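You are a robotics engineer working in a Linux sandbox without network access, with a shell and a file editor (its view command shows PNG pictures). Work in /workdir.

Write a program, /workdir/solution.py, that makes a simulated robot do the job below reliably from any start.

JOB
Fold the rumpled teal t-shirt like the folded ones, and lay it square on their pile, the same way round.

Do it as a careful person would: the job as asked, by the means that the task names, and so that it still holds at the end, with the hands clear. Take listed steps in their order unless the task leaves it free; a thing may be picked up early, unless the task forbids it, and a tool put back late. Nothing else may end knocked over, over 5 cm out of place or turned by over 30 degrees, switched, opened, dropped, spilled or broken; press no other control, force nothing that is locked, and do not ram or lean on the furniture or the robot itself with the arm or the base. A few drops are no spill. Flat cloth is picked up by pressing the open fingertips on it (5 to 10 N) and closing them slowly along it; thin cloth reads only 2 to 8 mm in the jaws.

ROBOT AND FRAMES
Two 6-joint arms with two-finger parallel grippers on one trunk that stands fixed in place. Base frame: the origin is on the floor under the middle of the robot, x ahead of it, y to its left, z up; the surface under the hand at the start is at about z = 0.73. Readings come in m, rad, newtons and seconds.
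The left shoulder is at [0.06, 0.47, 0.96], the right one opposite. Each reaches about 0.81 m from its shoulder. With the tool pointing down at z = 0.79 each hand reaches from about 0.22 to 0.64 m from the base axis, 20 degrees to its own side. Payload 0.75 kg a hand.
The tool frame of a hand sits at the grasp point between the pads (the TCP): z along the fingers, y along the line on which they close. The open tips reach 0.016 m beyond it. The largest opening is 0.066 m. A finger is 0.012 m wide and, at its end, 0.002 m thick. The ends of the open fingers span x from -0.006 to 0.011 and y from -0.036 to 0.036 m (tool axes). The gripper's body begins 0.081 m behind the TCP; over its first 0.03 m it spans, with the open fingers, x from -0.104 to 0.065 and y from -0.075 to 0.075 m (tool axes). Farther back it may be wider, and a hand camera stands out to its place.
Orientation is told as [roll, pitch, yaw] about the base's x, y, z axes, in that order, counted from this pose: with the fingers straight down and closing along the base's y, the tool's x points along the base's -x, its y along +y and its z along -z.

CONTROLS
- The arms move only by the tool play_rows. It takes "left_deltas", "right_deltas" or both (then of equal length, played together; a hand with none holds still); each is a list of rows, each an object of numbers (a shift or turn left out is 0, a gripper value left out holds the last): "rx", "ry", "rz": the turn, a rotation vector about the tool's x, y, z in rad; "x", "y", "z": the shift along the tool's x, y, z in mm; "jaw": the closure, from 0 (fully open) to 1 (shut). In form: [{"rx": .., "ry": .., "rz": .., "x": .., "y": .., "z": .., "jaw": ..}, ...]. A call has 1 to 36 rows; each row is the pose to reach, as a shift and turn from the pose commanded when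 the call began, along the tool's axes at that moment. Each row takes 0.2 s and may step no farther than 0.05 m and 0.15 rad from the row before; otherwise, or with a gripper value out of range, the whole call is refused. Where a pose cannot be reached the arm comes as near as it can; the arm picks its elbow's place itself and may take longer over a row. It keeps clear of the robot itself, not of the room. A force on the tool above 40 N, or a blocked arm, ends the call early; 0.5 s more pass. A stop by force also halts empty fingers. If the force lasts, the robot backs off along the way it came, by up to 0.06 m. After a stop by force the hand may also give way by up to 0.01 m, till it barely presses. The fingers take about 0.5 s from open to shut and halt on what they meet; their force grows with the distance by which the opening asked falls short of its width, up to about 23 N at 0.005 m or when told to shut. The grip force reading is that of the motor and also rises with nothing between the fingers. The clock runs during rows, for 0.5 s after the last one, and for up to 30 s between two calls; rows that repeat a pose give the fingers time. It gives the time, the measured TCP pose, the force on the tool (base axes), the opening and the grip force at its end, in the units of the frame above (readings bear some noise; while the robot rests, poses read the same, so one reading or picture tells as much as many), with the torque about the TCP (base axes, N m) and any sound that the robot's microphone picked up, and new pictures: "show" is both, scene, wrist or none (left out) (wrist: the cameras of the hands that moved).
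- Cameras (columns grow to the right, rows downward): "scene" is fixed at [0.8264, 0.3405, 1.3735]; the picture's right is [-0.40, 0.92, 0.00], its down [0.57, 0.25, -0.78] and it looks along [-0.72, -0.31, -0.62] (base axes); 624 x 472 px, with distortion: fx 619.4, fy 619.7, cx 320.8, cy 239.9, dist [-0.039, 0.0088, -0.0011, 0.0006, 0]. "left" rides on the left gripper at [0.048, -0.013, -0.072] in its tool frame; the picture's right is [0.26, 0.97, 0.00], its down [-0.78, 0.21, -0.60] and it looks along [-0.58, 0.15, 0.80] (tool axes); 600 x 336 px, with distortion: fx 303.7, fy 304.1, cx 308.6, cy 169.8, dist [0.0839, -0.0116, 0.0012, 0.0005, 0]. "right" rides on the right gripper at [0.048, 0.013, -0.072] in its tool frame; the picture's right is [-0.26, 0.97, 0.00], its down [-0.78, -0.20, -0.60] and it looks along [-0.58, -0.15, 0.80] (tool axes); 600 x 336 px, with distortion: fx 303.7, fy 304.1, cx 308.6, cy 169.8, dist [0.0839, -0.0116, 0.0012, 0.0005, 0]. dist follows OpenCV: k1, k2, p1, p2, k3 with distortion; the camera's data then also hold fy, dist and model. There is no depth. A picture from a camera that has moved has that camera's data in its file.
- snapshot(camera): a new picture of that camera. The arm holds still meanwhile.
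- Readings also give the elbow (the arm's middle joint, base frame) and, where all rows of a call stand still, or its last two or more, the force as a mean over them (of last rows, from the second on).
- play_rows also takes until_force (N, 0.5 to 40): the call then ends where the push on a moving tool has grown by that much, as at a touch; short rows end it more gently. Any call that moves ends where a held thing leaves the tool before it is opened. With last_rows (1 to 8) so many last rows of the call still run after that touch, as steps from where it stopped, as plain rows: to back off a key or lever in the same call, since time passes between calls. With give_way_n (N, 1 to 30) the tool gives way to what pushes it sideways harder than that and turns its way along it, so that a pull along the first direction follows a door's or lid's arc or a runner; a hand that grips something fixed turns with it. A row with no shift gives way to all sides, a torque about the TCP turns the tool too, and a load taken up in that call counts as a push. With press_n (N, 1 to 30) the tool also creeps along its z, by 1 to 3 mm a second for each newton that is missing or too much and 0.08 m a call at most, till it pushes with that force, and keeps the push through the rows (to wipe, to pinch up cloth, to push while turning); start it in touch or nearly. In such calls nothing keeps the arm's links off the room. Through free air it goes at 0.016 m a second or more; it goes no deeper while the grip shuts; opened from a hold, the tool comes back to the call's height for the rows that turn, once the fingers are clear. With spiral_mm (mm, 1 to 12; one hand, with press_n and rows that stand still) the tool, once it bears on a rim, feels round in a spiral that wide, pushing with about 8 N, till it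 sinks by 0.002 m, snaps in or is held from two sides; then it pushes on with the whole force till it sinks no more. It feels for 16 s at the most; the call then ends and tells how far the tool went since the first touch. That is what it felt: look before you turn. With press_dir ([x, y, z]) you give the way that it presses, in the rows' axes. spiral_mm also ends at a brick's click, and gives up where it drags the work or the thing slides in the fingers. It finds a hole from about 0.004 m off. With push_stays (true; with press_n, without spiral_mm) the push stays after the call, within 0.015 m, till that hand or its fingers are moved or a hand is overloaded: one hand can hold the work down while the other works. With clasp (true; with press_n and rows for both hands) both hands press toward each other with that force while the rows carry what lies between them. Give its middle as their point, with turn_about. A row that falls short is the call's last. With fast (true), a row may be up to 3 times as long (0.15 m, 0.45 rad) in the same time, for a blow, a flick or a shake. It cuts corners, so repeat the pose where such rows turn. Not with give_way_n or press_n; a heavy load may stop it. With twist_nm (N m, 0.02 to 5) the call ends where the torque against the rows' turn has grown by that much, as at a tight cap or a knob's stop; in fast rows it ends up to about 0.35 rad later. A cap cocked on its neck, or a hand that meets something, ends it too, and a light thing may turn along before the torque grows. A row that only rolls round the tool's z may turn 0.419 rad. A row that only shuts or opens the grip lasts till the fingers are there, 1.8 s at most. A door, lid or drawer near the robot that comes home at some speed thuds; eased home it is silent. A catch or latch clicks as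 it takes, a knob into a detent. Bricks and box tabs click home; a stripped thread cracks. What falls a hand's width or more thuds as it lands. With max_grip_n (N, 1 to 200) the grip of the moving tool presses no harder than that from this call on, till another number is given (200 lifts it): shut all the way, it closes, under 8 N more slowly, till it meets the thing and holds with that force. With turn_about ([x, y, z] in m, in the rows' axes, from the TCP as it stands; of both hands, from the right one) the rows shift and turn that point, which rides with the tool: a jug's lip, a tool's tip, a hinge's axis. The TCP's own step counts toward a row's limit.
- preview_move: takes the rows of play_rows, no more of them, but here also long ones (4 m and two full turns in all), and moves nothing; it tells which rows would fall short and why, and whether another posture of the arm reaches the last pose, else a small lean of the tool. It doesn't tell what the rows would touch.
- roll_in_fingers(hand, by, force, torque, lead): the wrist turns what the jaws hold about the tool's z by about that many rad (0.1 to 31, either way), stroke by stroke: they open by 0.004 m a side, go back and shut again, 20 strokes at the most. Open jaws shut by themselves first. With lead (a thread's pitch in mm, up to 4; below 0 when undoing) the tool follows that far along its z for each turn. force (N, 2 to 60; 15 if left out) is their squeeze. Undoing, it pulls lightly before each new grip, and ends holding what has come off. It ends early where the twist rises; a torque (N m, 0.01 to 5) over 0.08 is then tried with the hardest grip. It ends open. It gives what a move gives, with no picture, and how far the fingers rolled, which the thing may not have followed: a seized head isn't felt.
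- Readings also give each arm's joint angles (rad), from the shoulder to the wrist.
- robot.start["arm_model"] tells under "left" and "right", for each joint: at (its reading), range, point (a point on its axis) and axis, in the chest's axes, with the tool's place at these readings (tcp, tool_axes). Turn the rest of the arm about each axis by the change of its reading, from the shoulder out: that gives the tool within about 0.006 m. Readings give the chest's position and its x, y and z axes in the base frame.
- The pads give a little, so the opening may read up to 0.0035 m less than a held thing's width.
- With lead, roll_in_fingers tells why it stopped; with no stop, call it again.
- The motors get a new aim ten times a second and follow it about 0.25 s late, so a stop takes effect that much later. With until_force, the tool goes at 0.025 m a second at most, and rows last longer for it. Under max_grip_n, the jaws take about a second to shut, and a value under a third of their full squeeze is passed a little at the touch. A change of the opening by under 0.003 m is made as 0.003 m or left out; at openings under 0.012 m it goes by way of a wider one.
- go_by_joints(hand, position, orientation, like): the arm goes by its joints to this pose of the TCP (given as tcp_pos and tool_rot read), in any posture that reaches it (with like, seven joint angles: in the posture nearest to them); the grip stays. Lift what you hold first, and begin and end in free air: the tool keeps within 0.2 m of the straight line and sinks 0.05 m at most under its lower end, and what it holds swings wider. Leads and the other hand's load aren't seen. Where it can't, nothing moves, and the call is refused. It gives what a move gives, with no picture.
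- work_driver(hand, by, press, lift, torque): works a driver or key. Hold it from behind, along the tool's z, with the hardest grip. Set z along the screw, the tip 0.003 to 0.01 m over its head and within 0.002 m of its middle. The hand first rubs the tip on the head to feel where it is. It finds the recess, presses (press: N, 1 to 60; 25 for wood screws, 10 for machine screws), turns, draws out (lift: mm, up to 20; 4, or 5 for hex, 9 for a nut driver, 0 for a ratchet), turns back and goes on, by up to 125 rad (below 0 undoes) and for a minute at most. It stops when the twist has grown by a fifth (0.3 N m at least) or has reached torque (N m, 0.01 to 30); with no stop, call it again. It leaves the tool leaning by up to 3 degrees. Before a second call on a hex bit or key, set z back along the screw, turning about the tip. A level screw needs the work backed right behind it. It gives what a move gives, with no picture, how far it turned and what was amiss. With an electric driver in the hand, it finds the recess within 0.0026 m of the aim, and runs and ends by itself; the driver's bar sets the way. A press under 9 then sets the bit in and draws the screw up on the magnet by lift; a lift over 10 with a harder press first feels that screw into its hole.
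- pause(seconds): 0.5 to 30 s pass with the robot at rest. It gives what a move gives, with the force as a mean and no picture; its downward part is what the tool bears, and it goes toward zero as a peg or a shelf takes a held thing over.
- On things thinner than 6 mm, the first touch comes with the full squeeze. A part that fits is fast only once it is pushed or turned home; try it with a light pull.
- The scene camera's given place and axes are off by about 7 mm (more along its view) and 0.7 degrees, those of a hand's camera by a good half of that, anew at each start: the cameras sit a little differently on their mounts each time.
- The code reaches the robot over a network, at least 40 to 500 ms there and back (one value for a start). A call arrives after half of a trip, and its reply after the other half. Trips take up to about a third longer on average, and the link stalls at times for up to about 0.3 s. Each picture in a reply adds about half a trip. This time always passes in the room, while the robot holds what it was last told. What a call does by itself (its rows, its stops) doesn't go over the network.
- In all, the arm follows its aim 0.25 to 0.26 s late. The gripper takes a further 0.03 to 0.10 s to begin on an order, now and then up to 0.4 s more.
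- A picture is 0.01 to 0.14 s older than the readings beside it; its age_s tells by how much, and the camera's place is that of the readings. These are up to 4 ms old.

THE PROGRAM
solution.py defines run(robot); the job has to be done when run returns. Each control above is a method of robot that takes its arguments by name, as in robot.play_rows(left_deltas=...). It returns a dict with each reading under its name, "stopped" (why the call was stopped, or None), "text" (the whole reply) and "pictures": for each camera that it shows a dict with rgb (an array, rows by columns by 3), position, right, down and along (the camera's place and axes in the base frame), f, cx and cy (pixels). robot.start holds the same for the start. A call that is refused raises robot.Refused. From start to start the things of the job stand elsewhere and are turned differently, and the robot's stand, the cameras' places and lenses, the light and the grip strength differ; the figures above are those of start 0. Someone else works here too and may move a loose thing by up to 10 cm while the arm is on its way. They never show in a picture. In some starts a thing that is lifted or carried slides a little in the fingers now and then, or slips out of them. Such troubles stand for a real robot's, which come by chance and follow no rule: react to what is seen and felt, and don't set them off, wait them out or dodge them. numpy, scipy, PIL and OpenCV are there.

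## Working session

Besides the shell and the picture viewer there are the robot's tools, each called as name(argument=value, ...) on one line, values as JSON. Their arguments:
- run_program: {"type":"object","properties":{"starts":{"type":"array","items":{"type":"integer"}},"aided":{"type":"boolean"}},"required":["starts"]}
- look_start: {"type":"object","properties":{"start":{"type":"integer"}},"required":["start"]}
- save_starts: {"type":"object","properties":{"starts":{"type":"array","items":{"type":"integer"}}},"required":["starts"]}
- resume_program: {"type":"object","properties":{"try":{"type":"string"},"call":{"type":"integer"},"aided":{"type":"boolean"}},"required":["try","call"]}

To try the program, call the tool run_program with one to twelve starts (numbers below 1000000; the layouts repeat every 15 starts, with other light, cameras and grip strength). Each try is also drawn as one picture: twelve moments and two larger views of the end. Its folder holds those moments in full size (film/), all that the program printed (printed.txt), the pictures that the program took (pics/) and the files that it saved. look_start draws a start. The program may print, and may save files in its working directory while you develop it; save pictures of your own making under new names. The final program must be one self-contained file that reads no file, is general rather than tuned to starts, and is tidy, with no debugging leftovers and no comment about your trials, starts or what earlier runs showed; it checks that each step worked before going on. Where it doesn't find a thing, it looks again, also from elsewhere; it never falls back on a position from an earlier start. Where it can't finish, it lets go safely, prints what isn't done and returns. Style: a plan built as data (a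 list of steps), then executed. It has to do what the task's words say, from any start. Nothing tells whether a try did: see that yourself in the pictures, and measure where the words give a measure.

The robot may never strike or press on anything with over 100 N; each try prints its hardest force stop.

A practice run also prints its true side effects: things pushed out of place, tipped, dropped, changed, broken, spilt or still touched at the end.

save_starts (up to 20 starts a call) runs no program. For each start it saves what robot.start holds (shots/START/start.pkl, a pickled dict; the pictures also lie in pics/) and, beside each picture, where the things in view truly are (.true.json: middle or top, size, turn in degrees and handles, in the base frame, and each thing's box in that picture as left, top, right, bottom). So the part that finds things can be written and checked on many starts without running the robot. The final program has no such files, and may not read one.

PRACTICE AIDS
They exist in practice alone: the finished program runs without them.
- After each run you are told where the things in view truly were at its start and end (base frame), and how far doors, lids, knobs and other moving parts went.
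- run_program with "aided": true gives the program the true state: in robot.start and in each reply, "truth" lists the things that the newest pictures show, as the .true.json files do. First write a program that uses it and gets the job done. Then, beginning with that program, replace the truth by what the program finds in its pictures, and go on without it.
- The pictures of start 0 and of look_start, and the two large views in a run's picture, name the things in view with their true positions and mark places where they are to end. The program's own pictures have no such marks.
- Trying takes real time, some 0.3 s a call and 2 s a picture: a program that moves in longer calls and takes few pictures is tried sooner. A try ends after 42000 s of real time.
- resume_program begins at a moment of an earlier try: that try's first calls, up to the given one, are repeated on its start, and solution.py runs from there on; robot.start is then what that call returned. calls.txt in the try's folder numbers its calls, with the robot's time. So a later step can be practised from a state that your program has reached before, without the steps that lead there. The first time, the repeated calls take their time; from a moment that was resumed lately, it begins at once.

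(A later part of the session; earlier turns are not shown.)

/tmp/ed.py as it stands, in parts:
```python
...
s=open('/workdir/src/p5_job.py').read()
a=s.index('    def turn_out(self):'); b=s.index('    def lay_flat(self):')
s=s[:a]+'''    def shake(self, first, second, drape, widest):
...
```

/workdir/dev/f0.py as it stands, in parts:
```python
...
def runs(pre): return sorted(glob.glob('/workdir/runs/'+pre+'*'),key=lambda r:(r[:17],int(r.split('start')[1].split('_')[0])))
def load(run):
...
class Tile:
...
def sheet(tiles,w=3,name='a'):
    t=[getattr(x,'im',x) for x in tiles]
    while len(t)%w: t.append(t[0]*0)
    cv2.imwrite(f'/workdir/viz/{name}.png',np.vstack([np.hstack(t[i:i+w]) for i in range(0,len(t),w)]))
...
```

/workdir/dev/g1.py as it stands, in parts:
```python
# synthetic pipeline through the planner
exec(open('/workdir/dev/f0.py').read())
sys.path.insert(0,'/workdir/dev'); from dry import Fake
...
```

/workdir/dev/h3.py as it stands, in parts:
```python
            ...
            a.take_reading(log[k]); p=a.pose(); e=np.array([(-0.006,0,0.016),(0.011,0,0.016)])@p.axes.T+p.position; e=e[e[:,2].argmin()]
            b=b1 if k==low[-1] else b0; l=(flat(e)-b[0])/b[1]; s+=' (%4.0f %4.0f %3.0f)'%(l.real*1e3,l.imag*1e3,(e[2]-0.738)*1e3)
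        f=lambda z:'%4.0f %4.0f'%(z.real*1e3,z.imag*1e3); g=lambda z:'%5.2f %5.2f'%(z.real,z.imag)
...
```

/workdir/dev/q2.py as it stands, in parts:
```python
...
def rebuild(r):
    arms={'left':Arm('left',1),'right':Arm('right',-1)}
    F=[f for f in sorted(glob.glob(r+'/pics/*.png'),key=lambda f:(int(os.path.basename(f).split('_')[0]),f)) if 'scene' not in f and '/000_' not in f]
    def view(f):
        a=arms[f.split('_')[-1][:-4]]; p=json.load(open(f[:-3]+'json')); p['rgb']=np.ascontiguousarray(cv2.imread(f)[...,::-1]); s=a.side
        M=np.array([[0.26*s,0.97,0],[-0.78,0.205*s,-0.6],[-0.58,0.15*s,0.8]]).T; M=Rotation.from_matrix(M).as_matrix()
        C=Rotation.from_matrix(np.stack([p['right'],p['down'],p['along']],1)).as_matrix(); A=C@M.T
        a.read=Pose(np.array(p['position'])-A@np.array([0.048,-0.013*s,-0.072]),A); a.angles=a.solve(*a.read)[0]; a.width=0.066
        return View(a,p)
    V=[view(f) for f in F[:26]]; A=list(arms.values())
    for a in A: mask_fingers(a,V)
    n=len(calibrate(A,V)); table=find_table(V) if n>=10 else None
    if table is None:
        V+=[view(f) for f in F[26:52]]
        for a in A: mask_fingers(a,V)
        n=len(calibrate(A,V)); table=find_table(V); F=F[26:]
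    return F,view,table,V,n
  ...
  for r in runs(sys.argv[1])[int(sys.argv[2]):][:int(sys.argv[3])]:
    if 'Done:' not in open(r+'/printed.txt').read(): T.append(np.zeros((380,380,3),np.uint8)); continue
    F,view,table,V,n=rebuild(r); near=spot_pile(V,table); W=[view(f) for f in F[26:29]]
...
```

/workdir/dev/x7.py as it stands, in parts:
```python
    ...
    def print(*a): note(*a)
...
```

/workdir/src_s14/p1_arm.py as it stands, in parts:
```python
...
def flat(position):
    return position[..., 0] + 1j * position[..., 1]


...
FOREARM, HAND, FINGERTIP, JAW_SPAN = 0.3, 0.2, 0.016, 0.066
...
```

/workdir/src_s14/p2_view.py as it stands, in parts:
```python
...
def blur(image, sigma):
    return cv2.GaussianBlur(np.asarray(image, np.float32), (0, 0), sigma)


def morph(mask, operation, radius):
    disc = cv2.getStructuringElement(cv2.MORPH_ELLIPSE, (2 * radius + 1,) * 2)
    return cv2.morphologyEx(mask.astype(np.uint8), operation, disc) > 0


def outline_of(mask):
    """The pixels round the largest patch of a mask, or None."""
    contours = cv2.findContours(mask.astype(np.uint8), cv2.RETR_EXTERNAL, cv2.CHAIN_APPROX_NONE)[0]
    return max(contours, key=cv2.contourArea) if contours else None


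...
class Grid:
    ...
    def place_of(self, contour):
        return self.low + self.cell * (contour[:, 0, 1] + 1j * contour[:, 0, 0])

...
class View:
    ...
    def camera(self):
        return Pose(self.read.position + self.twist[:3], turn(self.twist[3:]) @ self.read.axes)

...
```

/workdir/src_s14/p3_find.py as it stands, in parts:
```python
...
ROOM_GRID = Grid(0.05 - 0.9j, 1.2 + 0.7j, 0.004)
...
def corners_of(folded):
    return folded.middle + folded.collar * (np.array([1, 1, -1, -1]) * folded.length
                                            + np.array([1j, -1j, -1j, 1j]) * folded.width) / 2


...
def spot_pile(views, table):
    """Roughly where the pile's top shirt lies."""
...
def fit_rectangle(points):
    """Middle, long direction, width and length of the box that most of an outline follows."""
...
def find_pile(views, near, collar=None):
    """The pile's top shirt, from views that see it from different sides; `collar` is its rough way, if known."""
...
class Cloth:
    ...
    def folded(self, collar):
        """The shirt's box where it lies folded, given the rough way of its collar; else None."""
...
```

```bash
cd /workdir; python - <<'E'
import cv2,numpy as np
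r='runs/049_start214/pics/'
N=['129_left','129_right','130_left','130_right','138_left','138_right','146_left','146_right','153_right']
T=[]
for n in N:
    t=cv2.imread(r+n+'.png'); cv2.putText(t,n,(5,16),0,0.5,(255,255,255),2); T.append(t)
cv2.imwrite('viz/a.png',np.vstack([np.hstack(T[i:i+3]) for i in range(0,9,3)]))
E
sed -n 125,160p runs/049_start214/calls.txt
```

```text
125 471.9 s play_rows
126 473.3 s play_rows
127 479.8 s play_rows
128 482.0 s play_rows
129 484.0 s play_rows
130 490.7 s play_rows
131 498.0 s play_rows
132 502.6 s play_rows
133 505.1 s play_rows
134 507.2 s play_rows
135 511.3 s play_rows
136 512.7 s play_rows
137 514.9 s play_rows
138 516.9 s play_rows
139 519.8 s play_rows
140 523.2 s play_rows
141 524.6 s play_rows
142 526.8 s play_rows
143 528.8 s play_rows
144 532.1 s play_rows
145 533.7 s play_rows
146 536.1 s play_rows
147 538.8 s play_rows
148 543.5 s play_rows
149 547.2 s play_rows
150 554.3 s play_rows
151 557.8 s play_rows
152 565.7 s play_rows
153 566.8 s play_rows
154 572.7 s play_rows
155 575.7 s play_rows
156 578.5 s play_rows
157 579.5 s play_rows
158 583.3 s play_rows
159 585.3 s play_rows
160 588.4 s play_rows
```

View /workdir/viz/a.png

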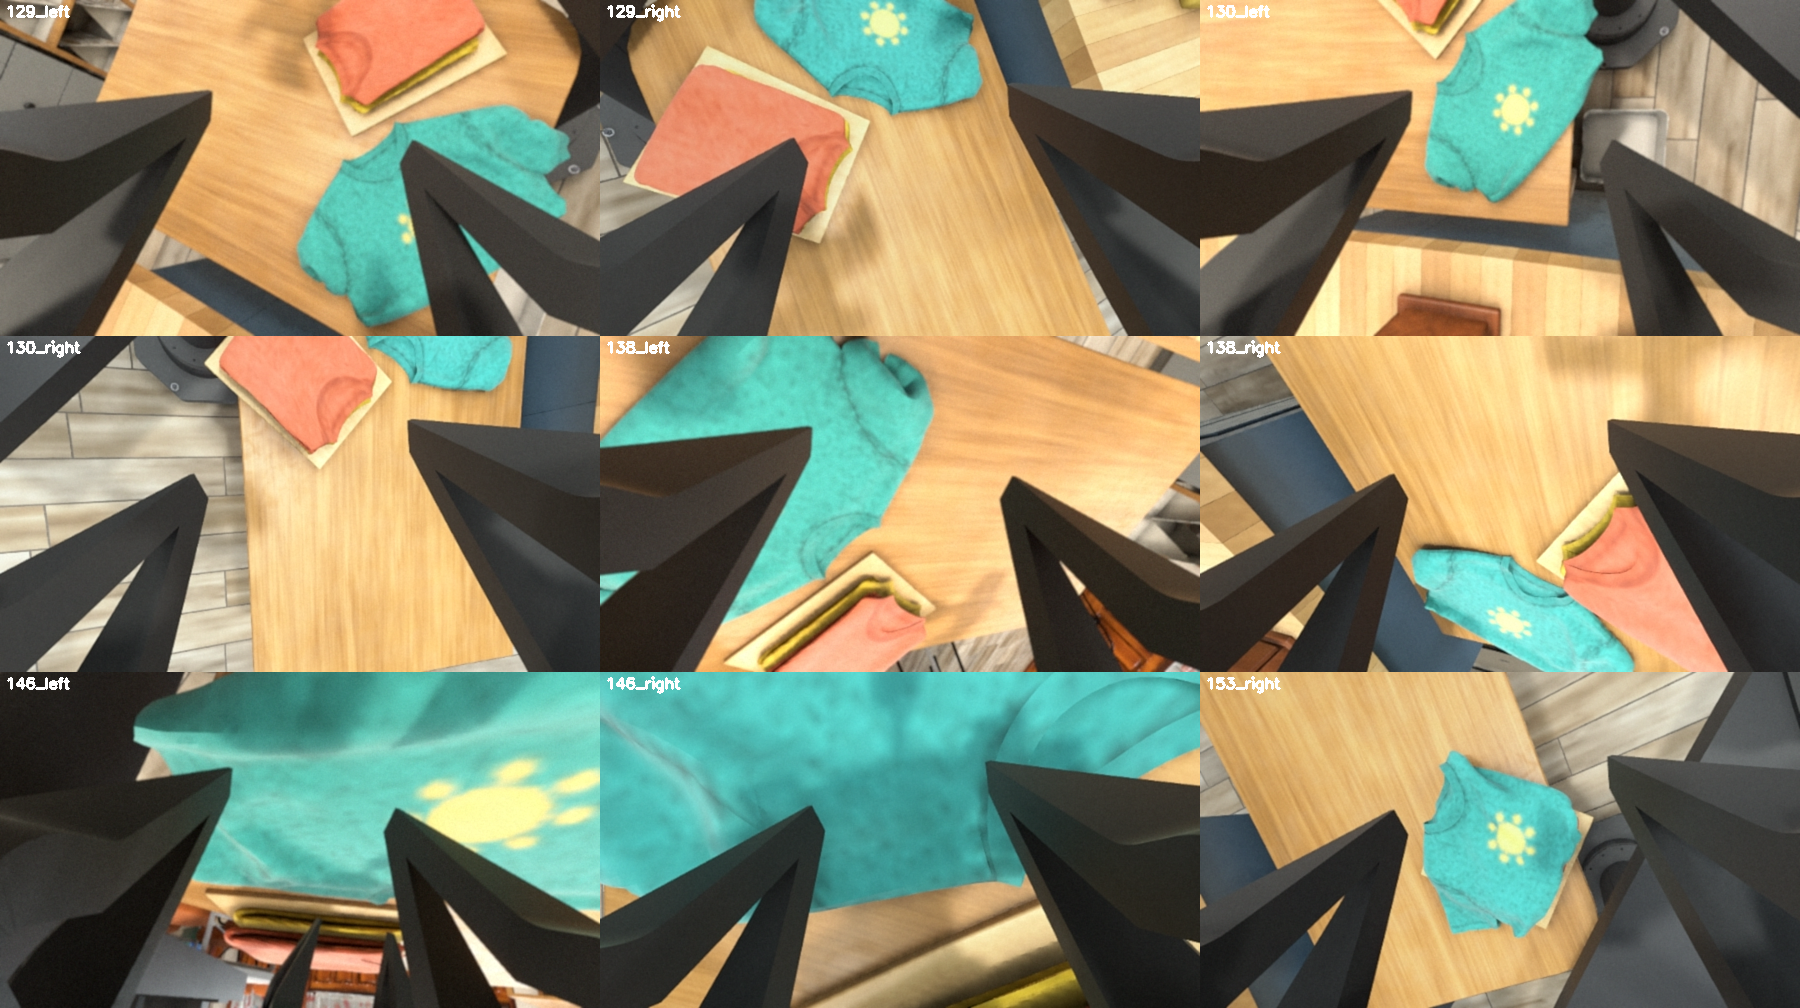

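```bash
cd /workdir; cat > dev/q7.py <<'E'
# keep the outline of the shirt at each look on the pile: q7.py PREFIX first count
exec(open('/workdir/dev/q2.py').read().split("if __name__")[0])
for r in runs(sys.argv[1])[int(sys.argv[2]):][:int(sys.argv[3])]:
    F,view,table,V,n=rebuild(r); near=spot_pile(V,table); W=[view(f) for f in F[26:29]]; home=find_pile(W,near)
    num=[int(os.path.basename(f).split('_')[0]) for f in F]; single=[num.count(k)==1 for k in num]
    out=[]; i=29
    while i<len(F)-2:
        if all(single[i:i+3]) and num[i+2]-num[i]<=4:
            W=[view(f) for f in F[i:i+3]]
            if min((v.teal).sum() for v in W)>5000 and max((v.orange>0).sum() for v in W)<5000:
                C=_Cloth(W,table,0.798)
                if C.whole and C.emblem is not None:
                    t=Tile(W,C.middle,0.2,0.798,400,''); out.append((num[i],C.outline,C.emblem,C.middle,C.area,t.im))
                i+=3; continue
        i+=1
    pickle.dump((home.collar,out),open('/workdir/viz/fin_%s.pkl'%r.split('start')[1],'wb')); print(r,[o[0] for o in out],flush=True)
E
(python dev/q7.py 048 0 12 > /tmp/a.txt 2>&1 & python dev/q7.py 049 0 12 > /tmp/b.txt 2>&1; wait); cat /tmp/a.txt /tmp/b.txt
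```

```text
/workdir/runs/048_start200 [116, 127, 139, 143, 152, 161, 170, 179, 182]
/workdir/runs/048_start201 [126, 138, 150, 153, 163, 174, 183, 192, 201, 204]
/workdir/runs/048_start202 [135, 147, 159, 163, 174, 183, 191, 200, 209, 212]
/workdir/runs/048_start203 [128, 140, 152, 156, 165, 176, 185, 188]
/workdir/runs/048_start204 [118, 131, 143, 147, 156, 168, 177, 186, 191]
/workdir/runs/048_start205 [133, 146, 158, 162, 171, 180, 189, 198, 201]
/workdir/runs/048_start206 [127, 140, 152, 155, 167, 179, 188, 197, 201]
/workdir/runs/048_start207 [119, 133, 145, 148, 158, 169, 178, 187, 196, 199]
/workdir/runs/048_start208 [128, 141, 153, 157, 166, 178, 187, 190]
/workdir/runs/048_start209 [126, 139, 151, 154, 163, 172, 181, 184]
/workdir/runs/048_start210 [126, 138, 150, 154, 163, 172, 181, 189, 193]
/workdir/runs/048_start211 [107, 119, 131, 134, 146, 155, 164, 167]
/workdir/runs/049_start212 [130, 142, 154, 157, 166, 177, 186, 195, 198]
/workdir/runs/049_start213 [116, 128, 140, 144, 153, 162, 171, 180, 183]
/workdir/runs/049_start214 [153, 165, 180, 183, 197, 211, 219, 228, 237, 245, 248]
/workdir/runs/049_start220 [135, 148, 160, 163, 172, 181, 190, 200, 205]
/workdir/runs/049_start225 [126, 137, 150, 153, 162, 171, 180, 189, 192]
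/workdir/runs/049_start229 [164, 176, 190, 194, 205, 215, 224, 235, 244, 247]
/workdir/runs/049_start232 [146, 159, 172, 175, 185, 194, 203, 212, 220, 229, 232]
/workdir/runs/049_start235 [115, 130, 143, 146, 158, 167, 170]
/workdir/runs/049_start239 [126, 137, 149, 152, 161, 170, 179, 188, 197, 201]
/workdir/runs/049_start240 [151, 163, 176, 179, 188, 208, 217, 225, 229]
/workdir/runs/049_start246 [145, 157, 169, 172, 183, 192, 201, 204]
/workdir/runs/049_start253 [128, 140, 153, 156, 165, 176, 189, 192]
```

```bash
cd /workdir; cat > dev/q8.py <<'E'
exec(open('/workdir/dev/f0.py').read())
T=[]
for f in sorted(glob.glob('/workdir/viz/fin_*.pkl')):
    collar,out=pickle.load(open(f,'rb')); row=[]
    for j,(k,line,emblem,middle,area,im) in enumerate(out[1:]):
        m,way,w,l=fit_rectangle(line)
        way=max((way*1j**q for q in range(4)),key=lambda way:((middle-emblem)/way).real*0+(np.abs(((line-m)/way).real).max()))
        c=_Cloth.__new__(_Cloth); c.outline=line; c.area=area; c.z=0.798
        if j==0:
            # direction: the nearest to the long axis on whose end the neck dips
            ways=[way,-way]; prev=max(ways,key=lambda u:((m-emblem)/u).real)
        K=c.folded(prev)
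        if K is None: row.append('None'); continue
        prev=K.collar
        gaps=np.abs(corners_of(K)[:,None]-line).min(1)*np.where(np.array([cv2.pointPolygonTest(np.c_[line.real,line.imag].astype(np.float32),(p.real,p.imag),False) for p in corners_of(K)])>0,-1,1)
        row.append('%d:%s f%.2f'%(k,np.round(gaps*1e3).astype(int),area/K.width/K.length))
        if j==1:
            M=cv2.getRotationMatrix2D((200,200),-np.degrees(np.angle(K.collar)),1); M[:,2]-=60; t=cv2.warpAffine(im,M,(280,280)); cv2.putText(t,f[-7:-4],(5,18),0,0.6,(255,255,255),2); T.append(t)
    print(f[-7:-4],' | '.join(row[:3]+row[-1:]))
sheet(T,6)
E
python dev/q8.py
```

```text
200 127:[24 19 10  4] f0.95 | 139:[22 15 11  9] f0.96 | 143:[23 20 10  8] f0.95 | 182:[14 10 12 10] f0.97
201 138:[21 16  6 10] f0.95 | 150:[18 16  1 10] f0.96 | 153:[21 21  1  9] f0.95 | 204:[16 19  5 10] f0.97
202 147:[15 12 12  9] f0.97 | 159:[15 11 12  7] f0.97 | 163:[17 14 12  8] f0.96 | 212:[14  8 10 10] f0.95
203 140:[15  9 19  9] f0.95 | 152:[15 10 13 10] f0.96 | 156:[20 12 11 10] f0.97 | 188:[15 12 13  8] f0.97
204 131:[13 22 15  7] f0.96 | 143:[14 24 14  7] f0.96 | 147:[10 22 15  8] f0.96 | 191:[ 4 17 15 13] f0.97
205 146:[25 11 25 14] f0.94 | 158:[23 12 23 21] f0.93 | 162:[16  6 21 22] f0.95 | 201:[23 11 19 20] f0.94
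206 140:[17 11 17  7] f0.95 | 152:[17 12 15  9] f0.96 | 155:[19 12 14 13] f0.96 | 201:[14  4 16  9] f0.97
207 133:[16 14 16 10] f0.96 | 145:[22 17 15 11] f0.93 | 148:[20 20 14 11] f0.96 | 199:[ 9 11 13 12] f0.97
208 141:[17 21 24 19] f0.93 | 153:[ 7 10 15 23] f0.95 | 157:[ 8 14 15 24] f0.94 | 190:[ 9 15 16 19] f0.95
209 139:[30 16 13  4] f0.95 | 151:[28 16  8  7] f0.95 | 154:[22 13  7  8] f0.96 | 184:[17 15  6 10] f0.97
210 138:[10 17  7  9] f0.97 | 150:[ 7 13  7 10] f0.96 | 154:[ 7 13 10 10] f0.96 | 193:[-2  8  9 10] f0.97
211 119:[16 12 20 11] f0.95 | 131:[15 13 14 14] f0.95 | 134:[17 14 12 12] f0.97 | 167:[16 10 11 13] f0.97
212 142:[20 19  9 10] f0.95 | 154:[20 19  7 12] f0.96 | 157:[24 21  6 12] f0.95 | 198:[17 19  9 10] f0.96
213 128:[21 17 14  8] f0.95 | 140:[22 17 10  9] f0.95 | 144:[20 17 11 11] f0.95 | 183:[15 11  8 10] f0.98
214 165:[48 23 11  7] f0.92 | 180:[40 20 13  9] f0.93 | 183:[44 23 16  8] f0.92 | 248:[42 21 12  6] f0.93
220 148:[17 24 20 10] f0.94 | 160:[16 24 15 13] f0.95 | 163:[18 26 16 13] f0.94 | 205:[12 20 19 13] f0.96
225 137:[16 14 12  7] f0.96 | 150:[17 14 13  5] f0.97 | 153:[15 12 13  4] f0.97 | 192:[19 10 14  5] f0.95
229 176:[15  5 23  5] f0.96 | 190:[22  9 17  6] f0.94 | 194:[22 10 18  6] f0.94 | 247:[25 11 14 12] f0.94
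232 159:[ 9 14  7  9] f0.96 | 172:[15 21  7  7] f0.95 | 175:[13 17  8  7] f0.96 | 232:[ 6  9 10  8] f0.98
235 130:[20 11 14 11] f0.95 | 143:[19 11 13 12] f0.96 | 146:[17  9 15 12] f0.97 | 170:[24 13 14  9] f0.96
239 137:[30 16 14 11] f0.95 | 149:[30 17 13 15] f0.94 | 152:[25 15 11 15] f0.95 | 201:[16 12 11 15] f0.98
240 163:[10 19 21  7] f0.97 | 176:[10 16 22  8] f0.97 | 179:[11 15 20  9] f0.97 | 229:[ 8 13 17 14] f0.98
246 157:[16 13 15 13] f0.96 | 169:[16 16  9 25] f0.95 | 172:[11 12  9 24] f0.95 | 204:[11 12  8 20] f0.96
253 140:[22 18 23  8] f0.94 | 153:[20 17 18  8] f0.95 | 156:[21 19 16  9] f0.95 | 192:[23 18 18  8] f0.95
```

View /workdir/viz/a.png

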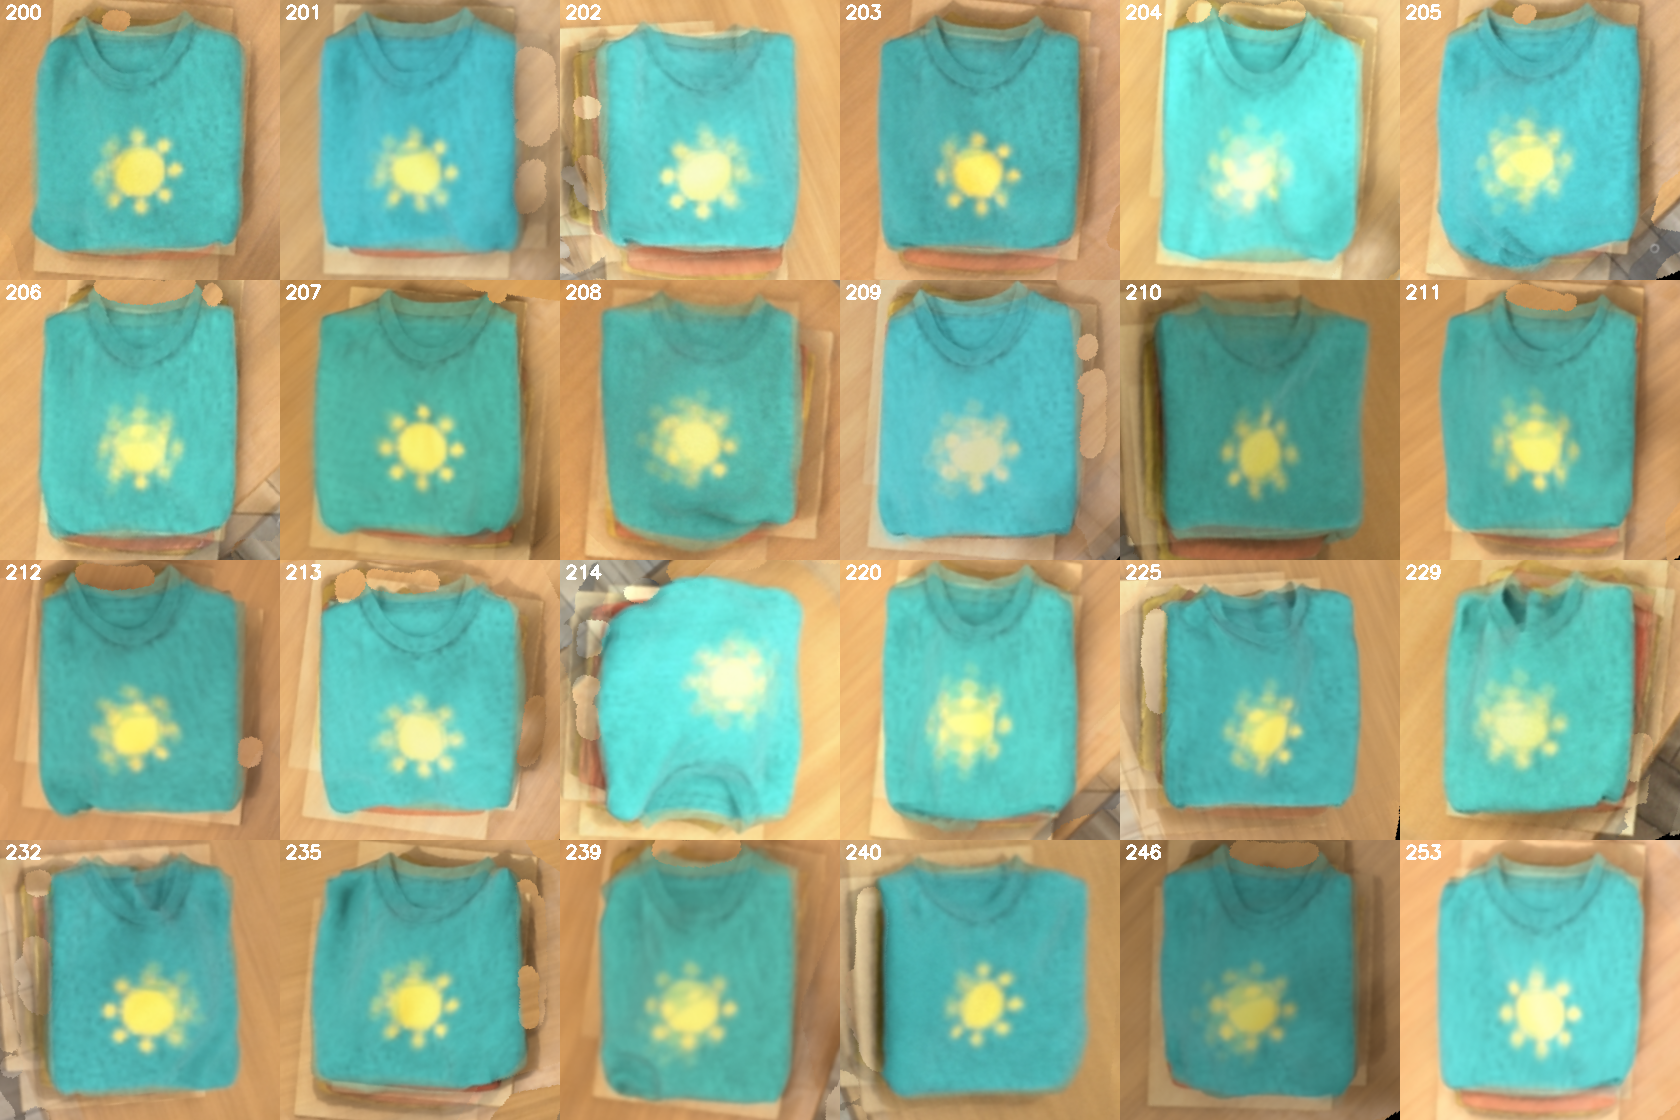

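```bash
cd /workdir; cat > dev/q9.py <<'E'
# the shirt after stack and after tuck in the frame of the pile at its station: q9.py PREFIX first count
exec(open('/workdir/dev/q2.py').read().split("if __name__")[0])
for r in runs(sys.argv[1])[int(sys.argv[2]):][:int(sys.argv[3])]:
    s=r.split('start')[1]; _,out=pickle.load(open('/workdir/viz/fin_%s.pkl'%s,'rb'))
    F,view,table,V,n=rebuild(r); near=spot_pile(V,table); W=[view(f) for f in F[26:29]]; home=find_pile(W,near)
    num=[int(os.path.basename(f).split('_')[0]) for f in F]; single=[num.count(k)==1 for k in num]
    pile=None
    for i in range(num.index(out[0][0])-3,28,-1):
        if all(single[i:i+3]):
            W=[view(f) for f in F[i:i+3]]; nr=spot_pile(W,table); p=nr is not None and find_pile(W,nr)
            if p and abs(p.top-home.top)<0.008 and abs(p.width-home.width)<0.01: pile=p; break
    if pile is None: print(s,'none'); continue
    res=[]
    for k in (out[0][0],out[1][0]):
        i=num.index(k); W=[view(f) for f in F[i:i+3]]; C=_Cloth(W,table,0.798)
        t=Tile(W,pile.middle,0.24,0.798,480,''); M=cv2.getRotationMatrix2D((240,240),-np.degrees(np.angle(pile.collar)),1); M[:,2]-=(70,90)
        res.append(((C.outline-pile.middle)/pile.collar,(C.emblem-pile.middle)/pile.collar,cv2.warpAffine(t.im,M,(340,300))))
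    # hands above the tuck's pinch
    i=num.index(out[0][0]); pair=[f for f,k in zip(F,num) if out[0][0]<k<out[1][0] and num.count(k)==2][-2:]; tips=[]
    for f in pair:
        v=view(f); cam=v.camera(); A=cam.axes@v.mount.axes.T; p=cam.position-A@v.mount.position+FINGERTIP*A[:,2]
        tips.append((v.arm.name,(flat(p)-pile.middle)/pile.collar,p[2],flat(A[:,2])/pile.collar,flat(A[:,1])/pile.collar))
    pickle.dump((pile,res,tips),open('/workdir/viz/tk_%s.pkl'%s,'wb')); print(s,flush=True)
E
(python dev/q9.py 048 0 12 > /tmp/a.txt 2>&1 & python dev/q9.py 049 0 12 > /tmp/b.txt 2>&1; wait); cat /tmp/a.txt /tmp/b.txt | tr '\n' ' '
cat > dev/q10.py <<'E'
exec(open('/workdir/dev/f0.py').read())
T=[]
for f in sorted(glob.glob('/workdir/viz/tk_*.pkl')):
    pile,res,tips=pickle.load(open(f,'rb')); s=f[-7:-4]
    (L0,e0,i0),(L1,e1,i1)=res; side=np.sign(L0.imag.max()+L0.imag.min())
    def edges(L,x): 
        y=side*L.imag[np.abs(L.real-x)<0.012]; return '%4.0f %4.0f'%(y.min()*1e3,y.max()*1e3) if len(y) else '   -    -'
    print(s,int(s)%15,'side %2d'%side,'pile',np.round(pile.middle,2),'%4.0f'%np.degrees(np.angle(pile.collar)),'print %3.0f>%3.0f'%(side*e0.imag*1e3,side*e1.imag*1e3),'| collar end',edges(L0,0.07),'>',edges(L1,0.07),'| hem end',edges(L0,-0.08),'>',edges(L1,-0.08),'|',
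      ' '.join('%s %4.0f,%3.0f z%.2f,%.2f'%(n[0],p.real*1e3,side*p.imag*1e3,a.real,side*a.imag) for n,p,z,a,b in sorted(tips,key=lambda t:-t[1].real)))
    if s in sys.argv[1].split(','):
        for im in (i0,i1):
            im=im.copy(); cv2.rectangle(im,(170-94,150-114),(170+94,150+114),(0,0,255)); cv2.putText(im,s,(5,18),0,0.6,(255,255,255),2); T.append(im)
            for n,p,z,a,b in tips: cv2.circle(im,(int(170-p.imag*1e3),int(150-p.real*1e3)),3,(255,0,0),-1)
sheet(T,4)
E
python dev/q10.py 225,229,232,202,240,210,203,213
```

```text
200 201 202 203 204 205 206 207 208 209 210 211 212 213 214 220 225 229 232 235 239 240 246 253 200 5 side  1 pile (0.39-0.21j)  -58 print -42> -5 | collar end -119   90 > -101   98 | hem end -117   93 > -102  102 | r   72, 50 z-0.15,0.00 l  -91, 50 z0.45,0.01
201 6 side  1 pile (0.42-0.22j)  -49 print -40>  3 | collar end -116   86 >  -99   94 | hem end -118   89 >  -93   92 | r   71, 54 z-0.14,0.01 l  -83, 54 z0.57,-0.01
202 7 side -1 pile (0.46-0.18j)  113 print -37>  3 | collar end -117   87 >  -94   90 | hem end -112  112 >  -91   89 | l   71, 51 z-0.57,0.08 r  -81, 52 z0.15,0.03
203 8 side -1 pile (0.45-0.2j)  -42 print  39> -4 | collar end  -85  116 >  -98   99 | hem end  -93  111 >  -97   89 | r   63,-52 z-0.14,-0.01 l  -96,-54 z0.59,-0.01
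204 9 side  1 pile (0.4-0.22j)  -56 print -39>  8 | collar end -115  102 >  -99   91 | hem end -116  110 > -100   89 | r   75, 47 z-0.15,-0.01 l  -80, 56 z0.57,0.00
205 10 side -1 pile (0.41-0.21j)  -46 print  39> -7 | collar end  -85  119 >  -89  105 | hem end  -94  120 >  -89  107 | r   61,-50 z-0.14,-0.02 l  -89,-57 z0.44,0.01
206 11 side  1 pile (0.41-0.21j)  -46 print -43> -3 | collar end -112  104 >  -98   91 | hem end -114  108 >  -96   91 | r   77, 55 z-0.14,0.00 l  -91, 51 z0.44,0.01
207 12 side -1 pile (0.4-0.22j)  -44 print  48> 10 | collar end  -91  118 >  -92  103 | hem end -104  122 >  -95  105 | r   75,-48 z-0.15,-0.01 l  -87,-47 z0.57,0.01
208 13 side  1 pile (0.44-0.21j)  -45 print -40>  5 | collar end -112  111 >  -98   92 | hem end -112  101 >  -90   88 | r   71, 52 z-0.14,0.01 l  -89, 58 z0.58,-0.00
209 14 side  1 pile (0.41-0.24j)  -48 print -48> -6 | collar end -114  103 > -101   87 | hem end -122   97 > -105   88 | r   75, 48 z-0.14,0.01 l  -89, 52 z0.57,0.01
210 0 side  1 pile (0.57-0.14j)  112 print -48> -3 | collar end -107  160 > -110   97 | hem end -108  122 > -104   89 | l   78, 44 z-0.55,-0.11 r  -59, 48 z0.16,-0.01
211 1 side  1 pile (0.43-0.2j)  -39 print -41> -1 | collar end -116   81 >  -99   93 | hem end -112  105 >  -93   88 | r   74, 44 z-0.15,0.01 l  -93, 55 z0.44,-0.00
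212 2 side  1 pile (0.38-0.21j)  -63 print -41>  3 | collar end -121  101 > -100   92 | hem end -116  105 >  -95   92 | r   63, 48 z-0.15,0.00 l  -99, 52 z0.44,-0.00
213 3 side  1 pile (0.39-0.21j)  -61 print -47> -9 | collar end -117   94 > -101   92 | hem end -119  104 > -101   82 | r   70, 46 z-0.15,-0.00 l  -88, 55 z0.44,0.01
214 4 side  1 pile (0.36-0.11j)    2 print -24> 35 | collar end -110   89 >  -85  103 | hem end -115  115 >  -94   97 | r   71, 53 z-0.14,0.04 l  -86, 55 z0.01,0.00
220 10 side  1 pile (0.43-0.21j)  -48 print -40>  7 | collar end -116   87 >  -98   86 | hem end -123  105 > -102   87 | r   69, 55 z-0.14,0.01 l  -91, 48 z0.57,-0.01
225 0 side  1 pile (0.57-0.13j)  114 print -52>-14 | collar end -110  118 >  -95   95 | hem end -104  113 >  -99   91 | l   81, 42 z-0.52,-0.10 r  -71, 42 z0.16,-0.01
229 4 side  1 pile (0.37-0.11j)  -16 print -35> 21 | collar end -111   86 >  -85   93 | hem end -113   95 >  -88   88 | r   67, 52 z-0.16,0.01 l  -88, 51 z0.01,-0.02
232 7 side -1 pile (0.45-0.18j)  117 print -41>  5 | collar end -113  102 >  -90   85 | hem end -111  112 >  -90   90 | l   82, 53 z-0.58,0.00 r  -72, 52 z0.14,0.04
235 10 side -1 pile (0.44-0.19j)  -21 print  43>  2 | collar end  -91  112 >  -94  101 | hem end  -99  123 >  -94  109 | r   66,-49 z-0.15,-0.03 l  -90,-54 z0.58,0.01
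239 14 side -1 pile (0.38-0.24j)  -72 print  46>  1 | collar end  -94  113 >  -90   98 | hem end  -99  120 >  -85  100 | r   75,-49 z-0.16,-0.04 l  -77,-54 z0.56,-0.09
240 0 side  1 pile (0.55-0.12j)  115 print -37>  2 | collar end -110  165 > -104   96 | hem end -102  128 >  -99   95 | l   87, 52 z-0.56,0.00 r  -61, 49 z0.15,-0.01
246 6 side -1 pile (0.43-0.21j)  -47 print  42>  1 | collar end  -99  119 >  -82  103 | hem end -109  118 >  -84  103 | r   85,-46 z-0.14,-0.02 l  -73,-54 z0.57,0.00
253 13 side  1 pile (0.43-0.21j)  -38 print -42> -2 | collar end -121   94 > -106   95 | hem end -113  104 >  -93   96 | r   61, 55 z-0.14,0.01 l  -90, 57 z0.57,-0.01
```

View /workdir/viz/a.png

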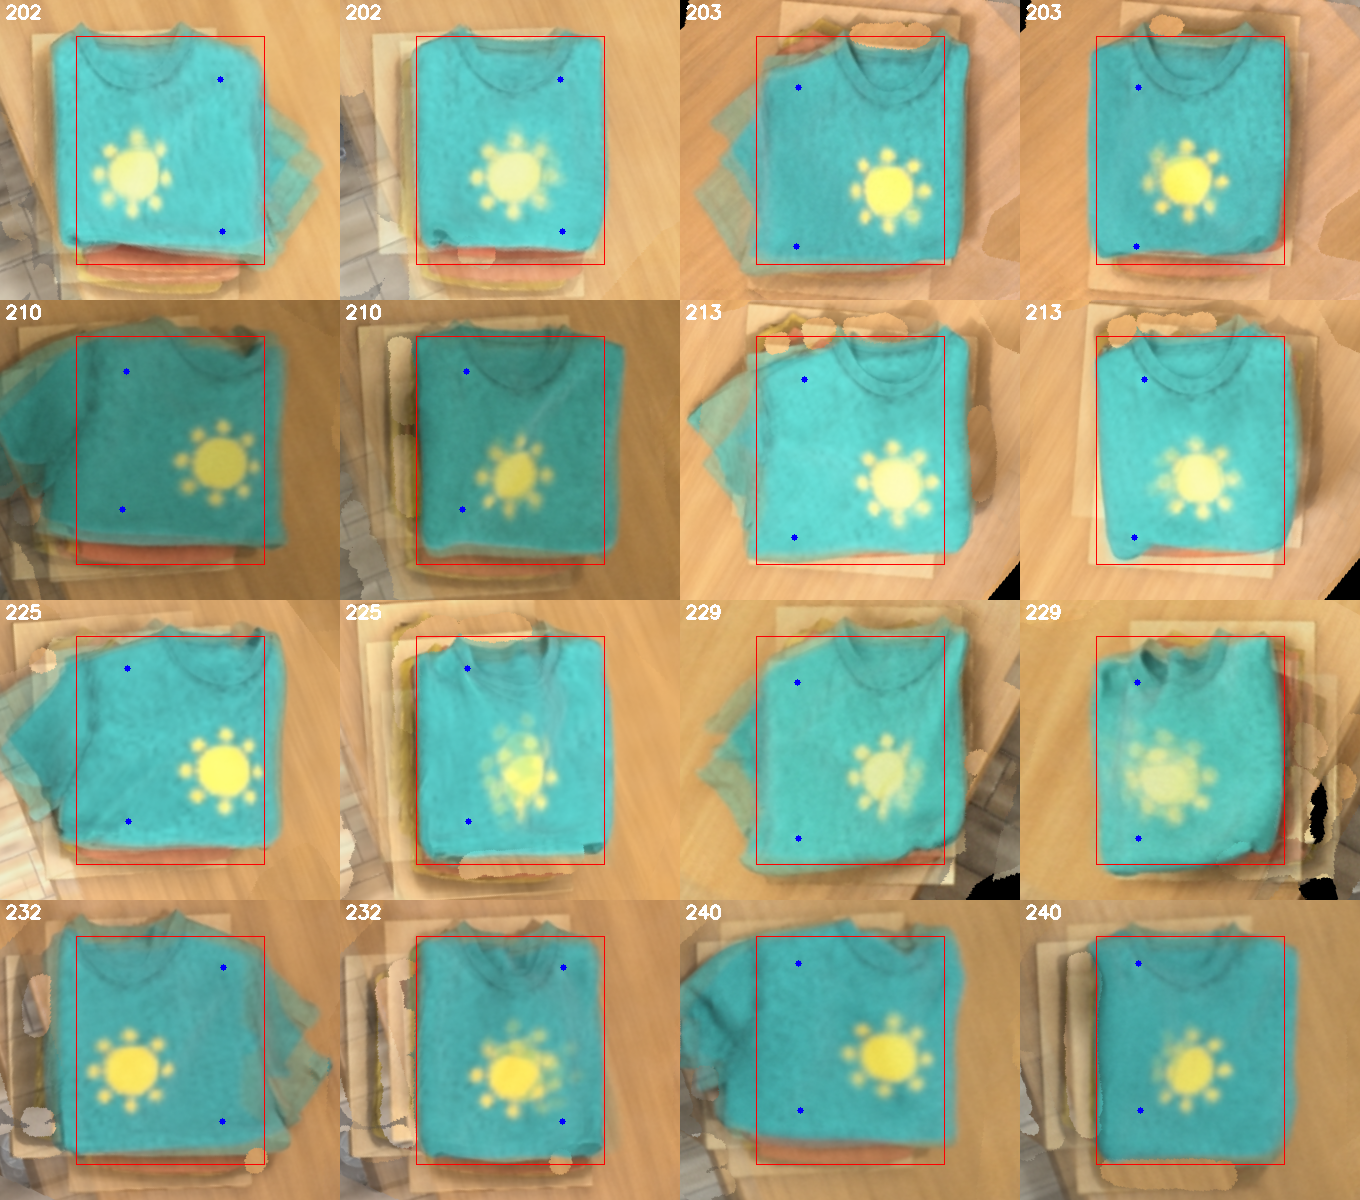

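```bash
cd /workdir; ls -d runs/* | awk -F'start' '{n=$2+0; if (n%15==4) print $0}' | tail -14; cat > dev/q11.py <<'E'
# overhead mosaics of every two-handed look of a plain run: q11.py RUN,RUN
exec(open('/workdir/dev/q2.py').read().split("if __name__")[0])
T=[]
for r in [r for p in sys.argv[1].split(',') for r in runs(p)]:
    F,view,table,V,n=rebuild(r); num=[int(os.path.basename(f).split('_')[0]) for f in F]
    ks=sorted({k for k in num[29:] if num.count(k)==2}); groups=[]
    for k in ks:
        if groups and k-groups[-1][-1]<=2: groups[-1].append(k)
        else: groups.append([k])
    row=[]
    for g in groups:
        if len(g)<3: continue
        W=[view(f) for f,k in zip(F,num) if k in g[:3]]
        t=Tile(W,0.58-0.03j,0.42,0.738,420,r.split('start')[1]+' '+str(g[0])); c=outline_of(table>0); t.line(ROOM_GRID.place_of(c),(255,0,0),True); row.append(t.im)
    T+=row[:5][-4:]
sheet(T,4,sys.argv[2])
E
(python dev/q11.py 049_start214 a & python dev/q11.py 049_start229 b; wait); python -c "
import cv2,numpy as np
cv2.imwrite('/workdir/viz/a.png',np.vstack([cv2.imread('/workdir/viz/a.png'),cv2.imread('/workdir/viz/b.png')]))"
```

```text
runs/032_start109
runs/035_start109
runs/036_start124
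runs/037_start139
runs/038_start139
runs/039_start154
runs/040_start169
runs/040_start184
runs/041_start199
runs/047_start1024
runs/047_start1084
runs/047_start199
runs/049_start214
runs/049_start229
```

View /workdir/viz/a.png

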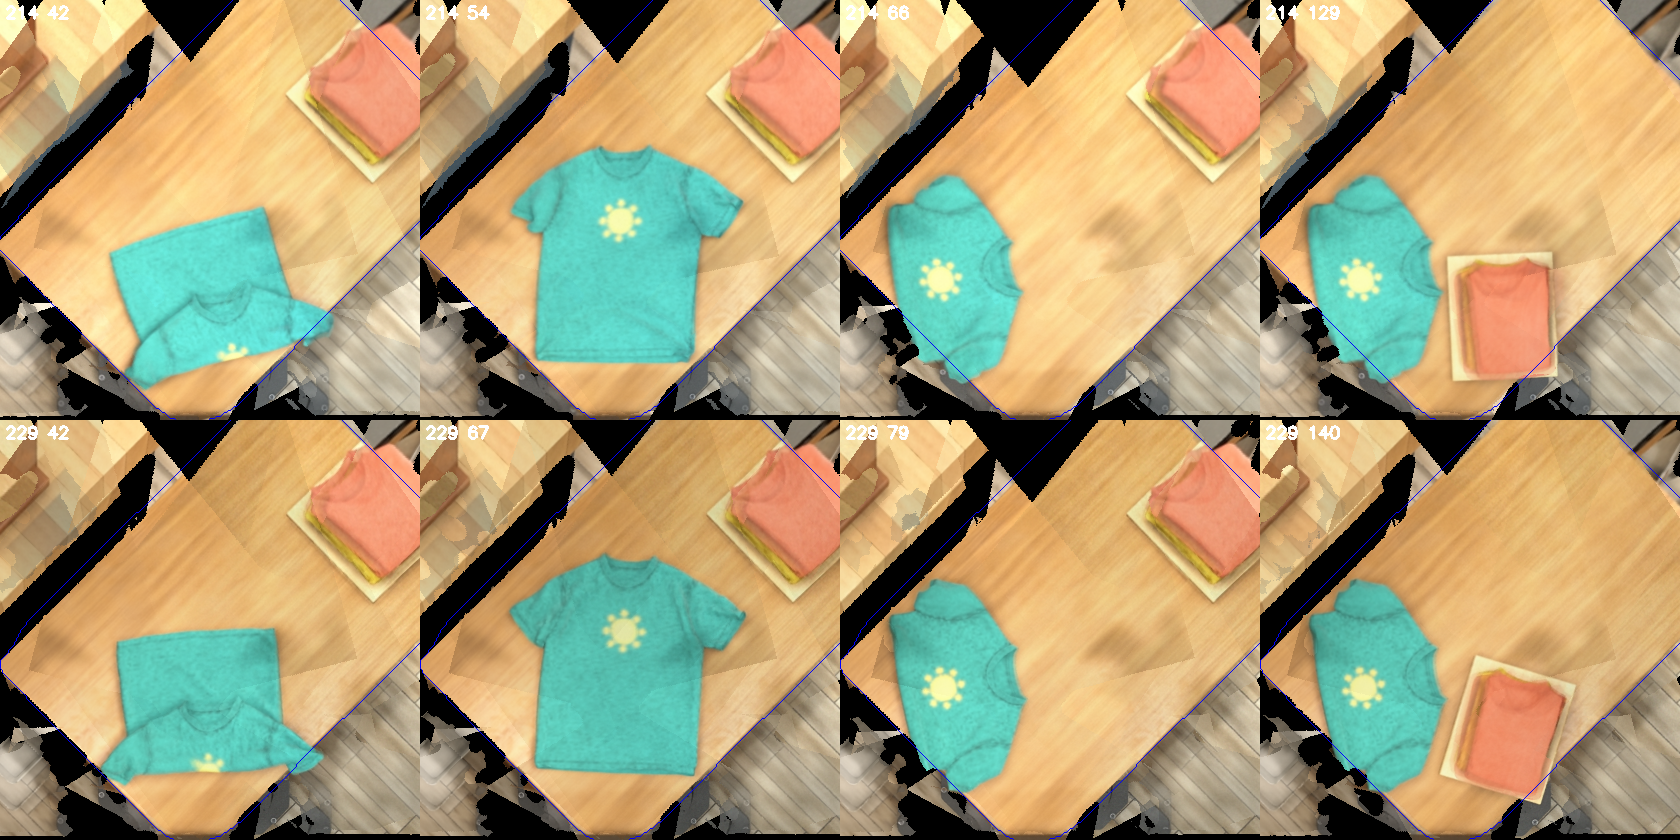

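```bash
cd /workdir; python - <<'E'
exec(open('/workdir/dev/f0.py').read())
T=[]
for p in ['038_start139','039_start154','040_start169','040_start184','041_start199','047_start1024','047_start1084','047_start199']:
    r=runs(p)[0]; print(p,open(r+'/printed.txt').read()[-300:].replace('\n',' / '))
    P=[f for f in sorted(glob.glob(r+'/pics/*.png'),key=lambda f:(int(os.path.basename(f).split('_')[0]),f)) if 'scene' not in f][-3:]
    for f in P:
        im=cv2.imread(f); b,g,rr=np.moveaxis(blur(im,1)+4,-1,0)
        c=outline_of(morph((np.log(rr/g)<-0.22)&(g>45)&(np.log(b/g)<0.1),cv2.MORPH_OPEN,2))
        if c is None: T.append(np.zeros((260,260,3),np.uint8)); continue
        (x,y),rad=cv2.minEnclosingCircle(c); h=rad*1.3
        M=np.array([[130/h,0,130-x*130/h],[0,130/h,130-y*130/h]]); t=cv2.warpAffine(im,M,(260,260),flags=cv2.INTER_CUBIC)
        cv2.putText(t,p,(5,18),0,0.6,(255,255,255),2); T.append(t)
sheet(T,6)
E
```

```text
038_start139  0.798]], 'top_z': 0.827, 'neck': [0.508, -0.191, 0.789]} b[0.412, -0.145]-106 o[0.411, -0.161]-103 /  / 
039_start154 shake_out lay_flat halve draw_pile stack tuck return_pile SPOIL ((-0.0 SQUARE stack tuck return_pile Done: the sh / 
040_start169 rn_pile return_pile return_pile return_pile return_pile return_pile return_pile fetch setback: the return_pile fetch setback: the fetch setback: the fetch setback: the return_pile fetch setback: the fetch setback: the fetch setback: the fetch setback: the return_pile fetch setback: the Not done: fe / 
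040_start184 shake_out lay_flat halve draw_pile stack tuck return_pile Done: the sh / 
041_start199  setback: the setback: the setback: the setback: the setback: the setback: the setback: the setback: the setback: the setback: the setback: the setback: the setback: the setback: the setback: the setback: the setback: the setback: the setback: the setback: the setback: the setback: the Not done: fe / 
047_start1024 FAULT shake_ shake_out setback: the fetch shake_out string_out setback: the string_out setback: the string_out setback: the string_out setback: the string_out setback: the string_out setback: the fetch shake_out string_out shake_out turn_out setback: the fetch shake_out turn_out lay_flat TIME / 
047_start1084 FAULT string shake_out turn_out shake_out turn_out shake_out string_out shake_out turn_out lay_flat lay_flat TIME / 
047_start199 FAULT None shake_out lay_flat halve draw_pile stack tuck pat return_pile Done: the sh / 
```

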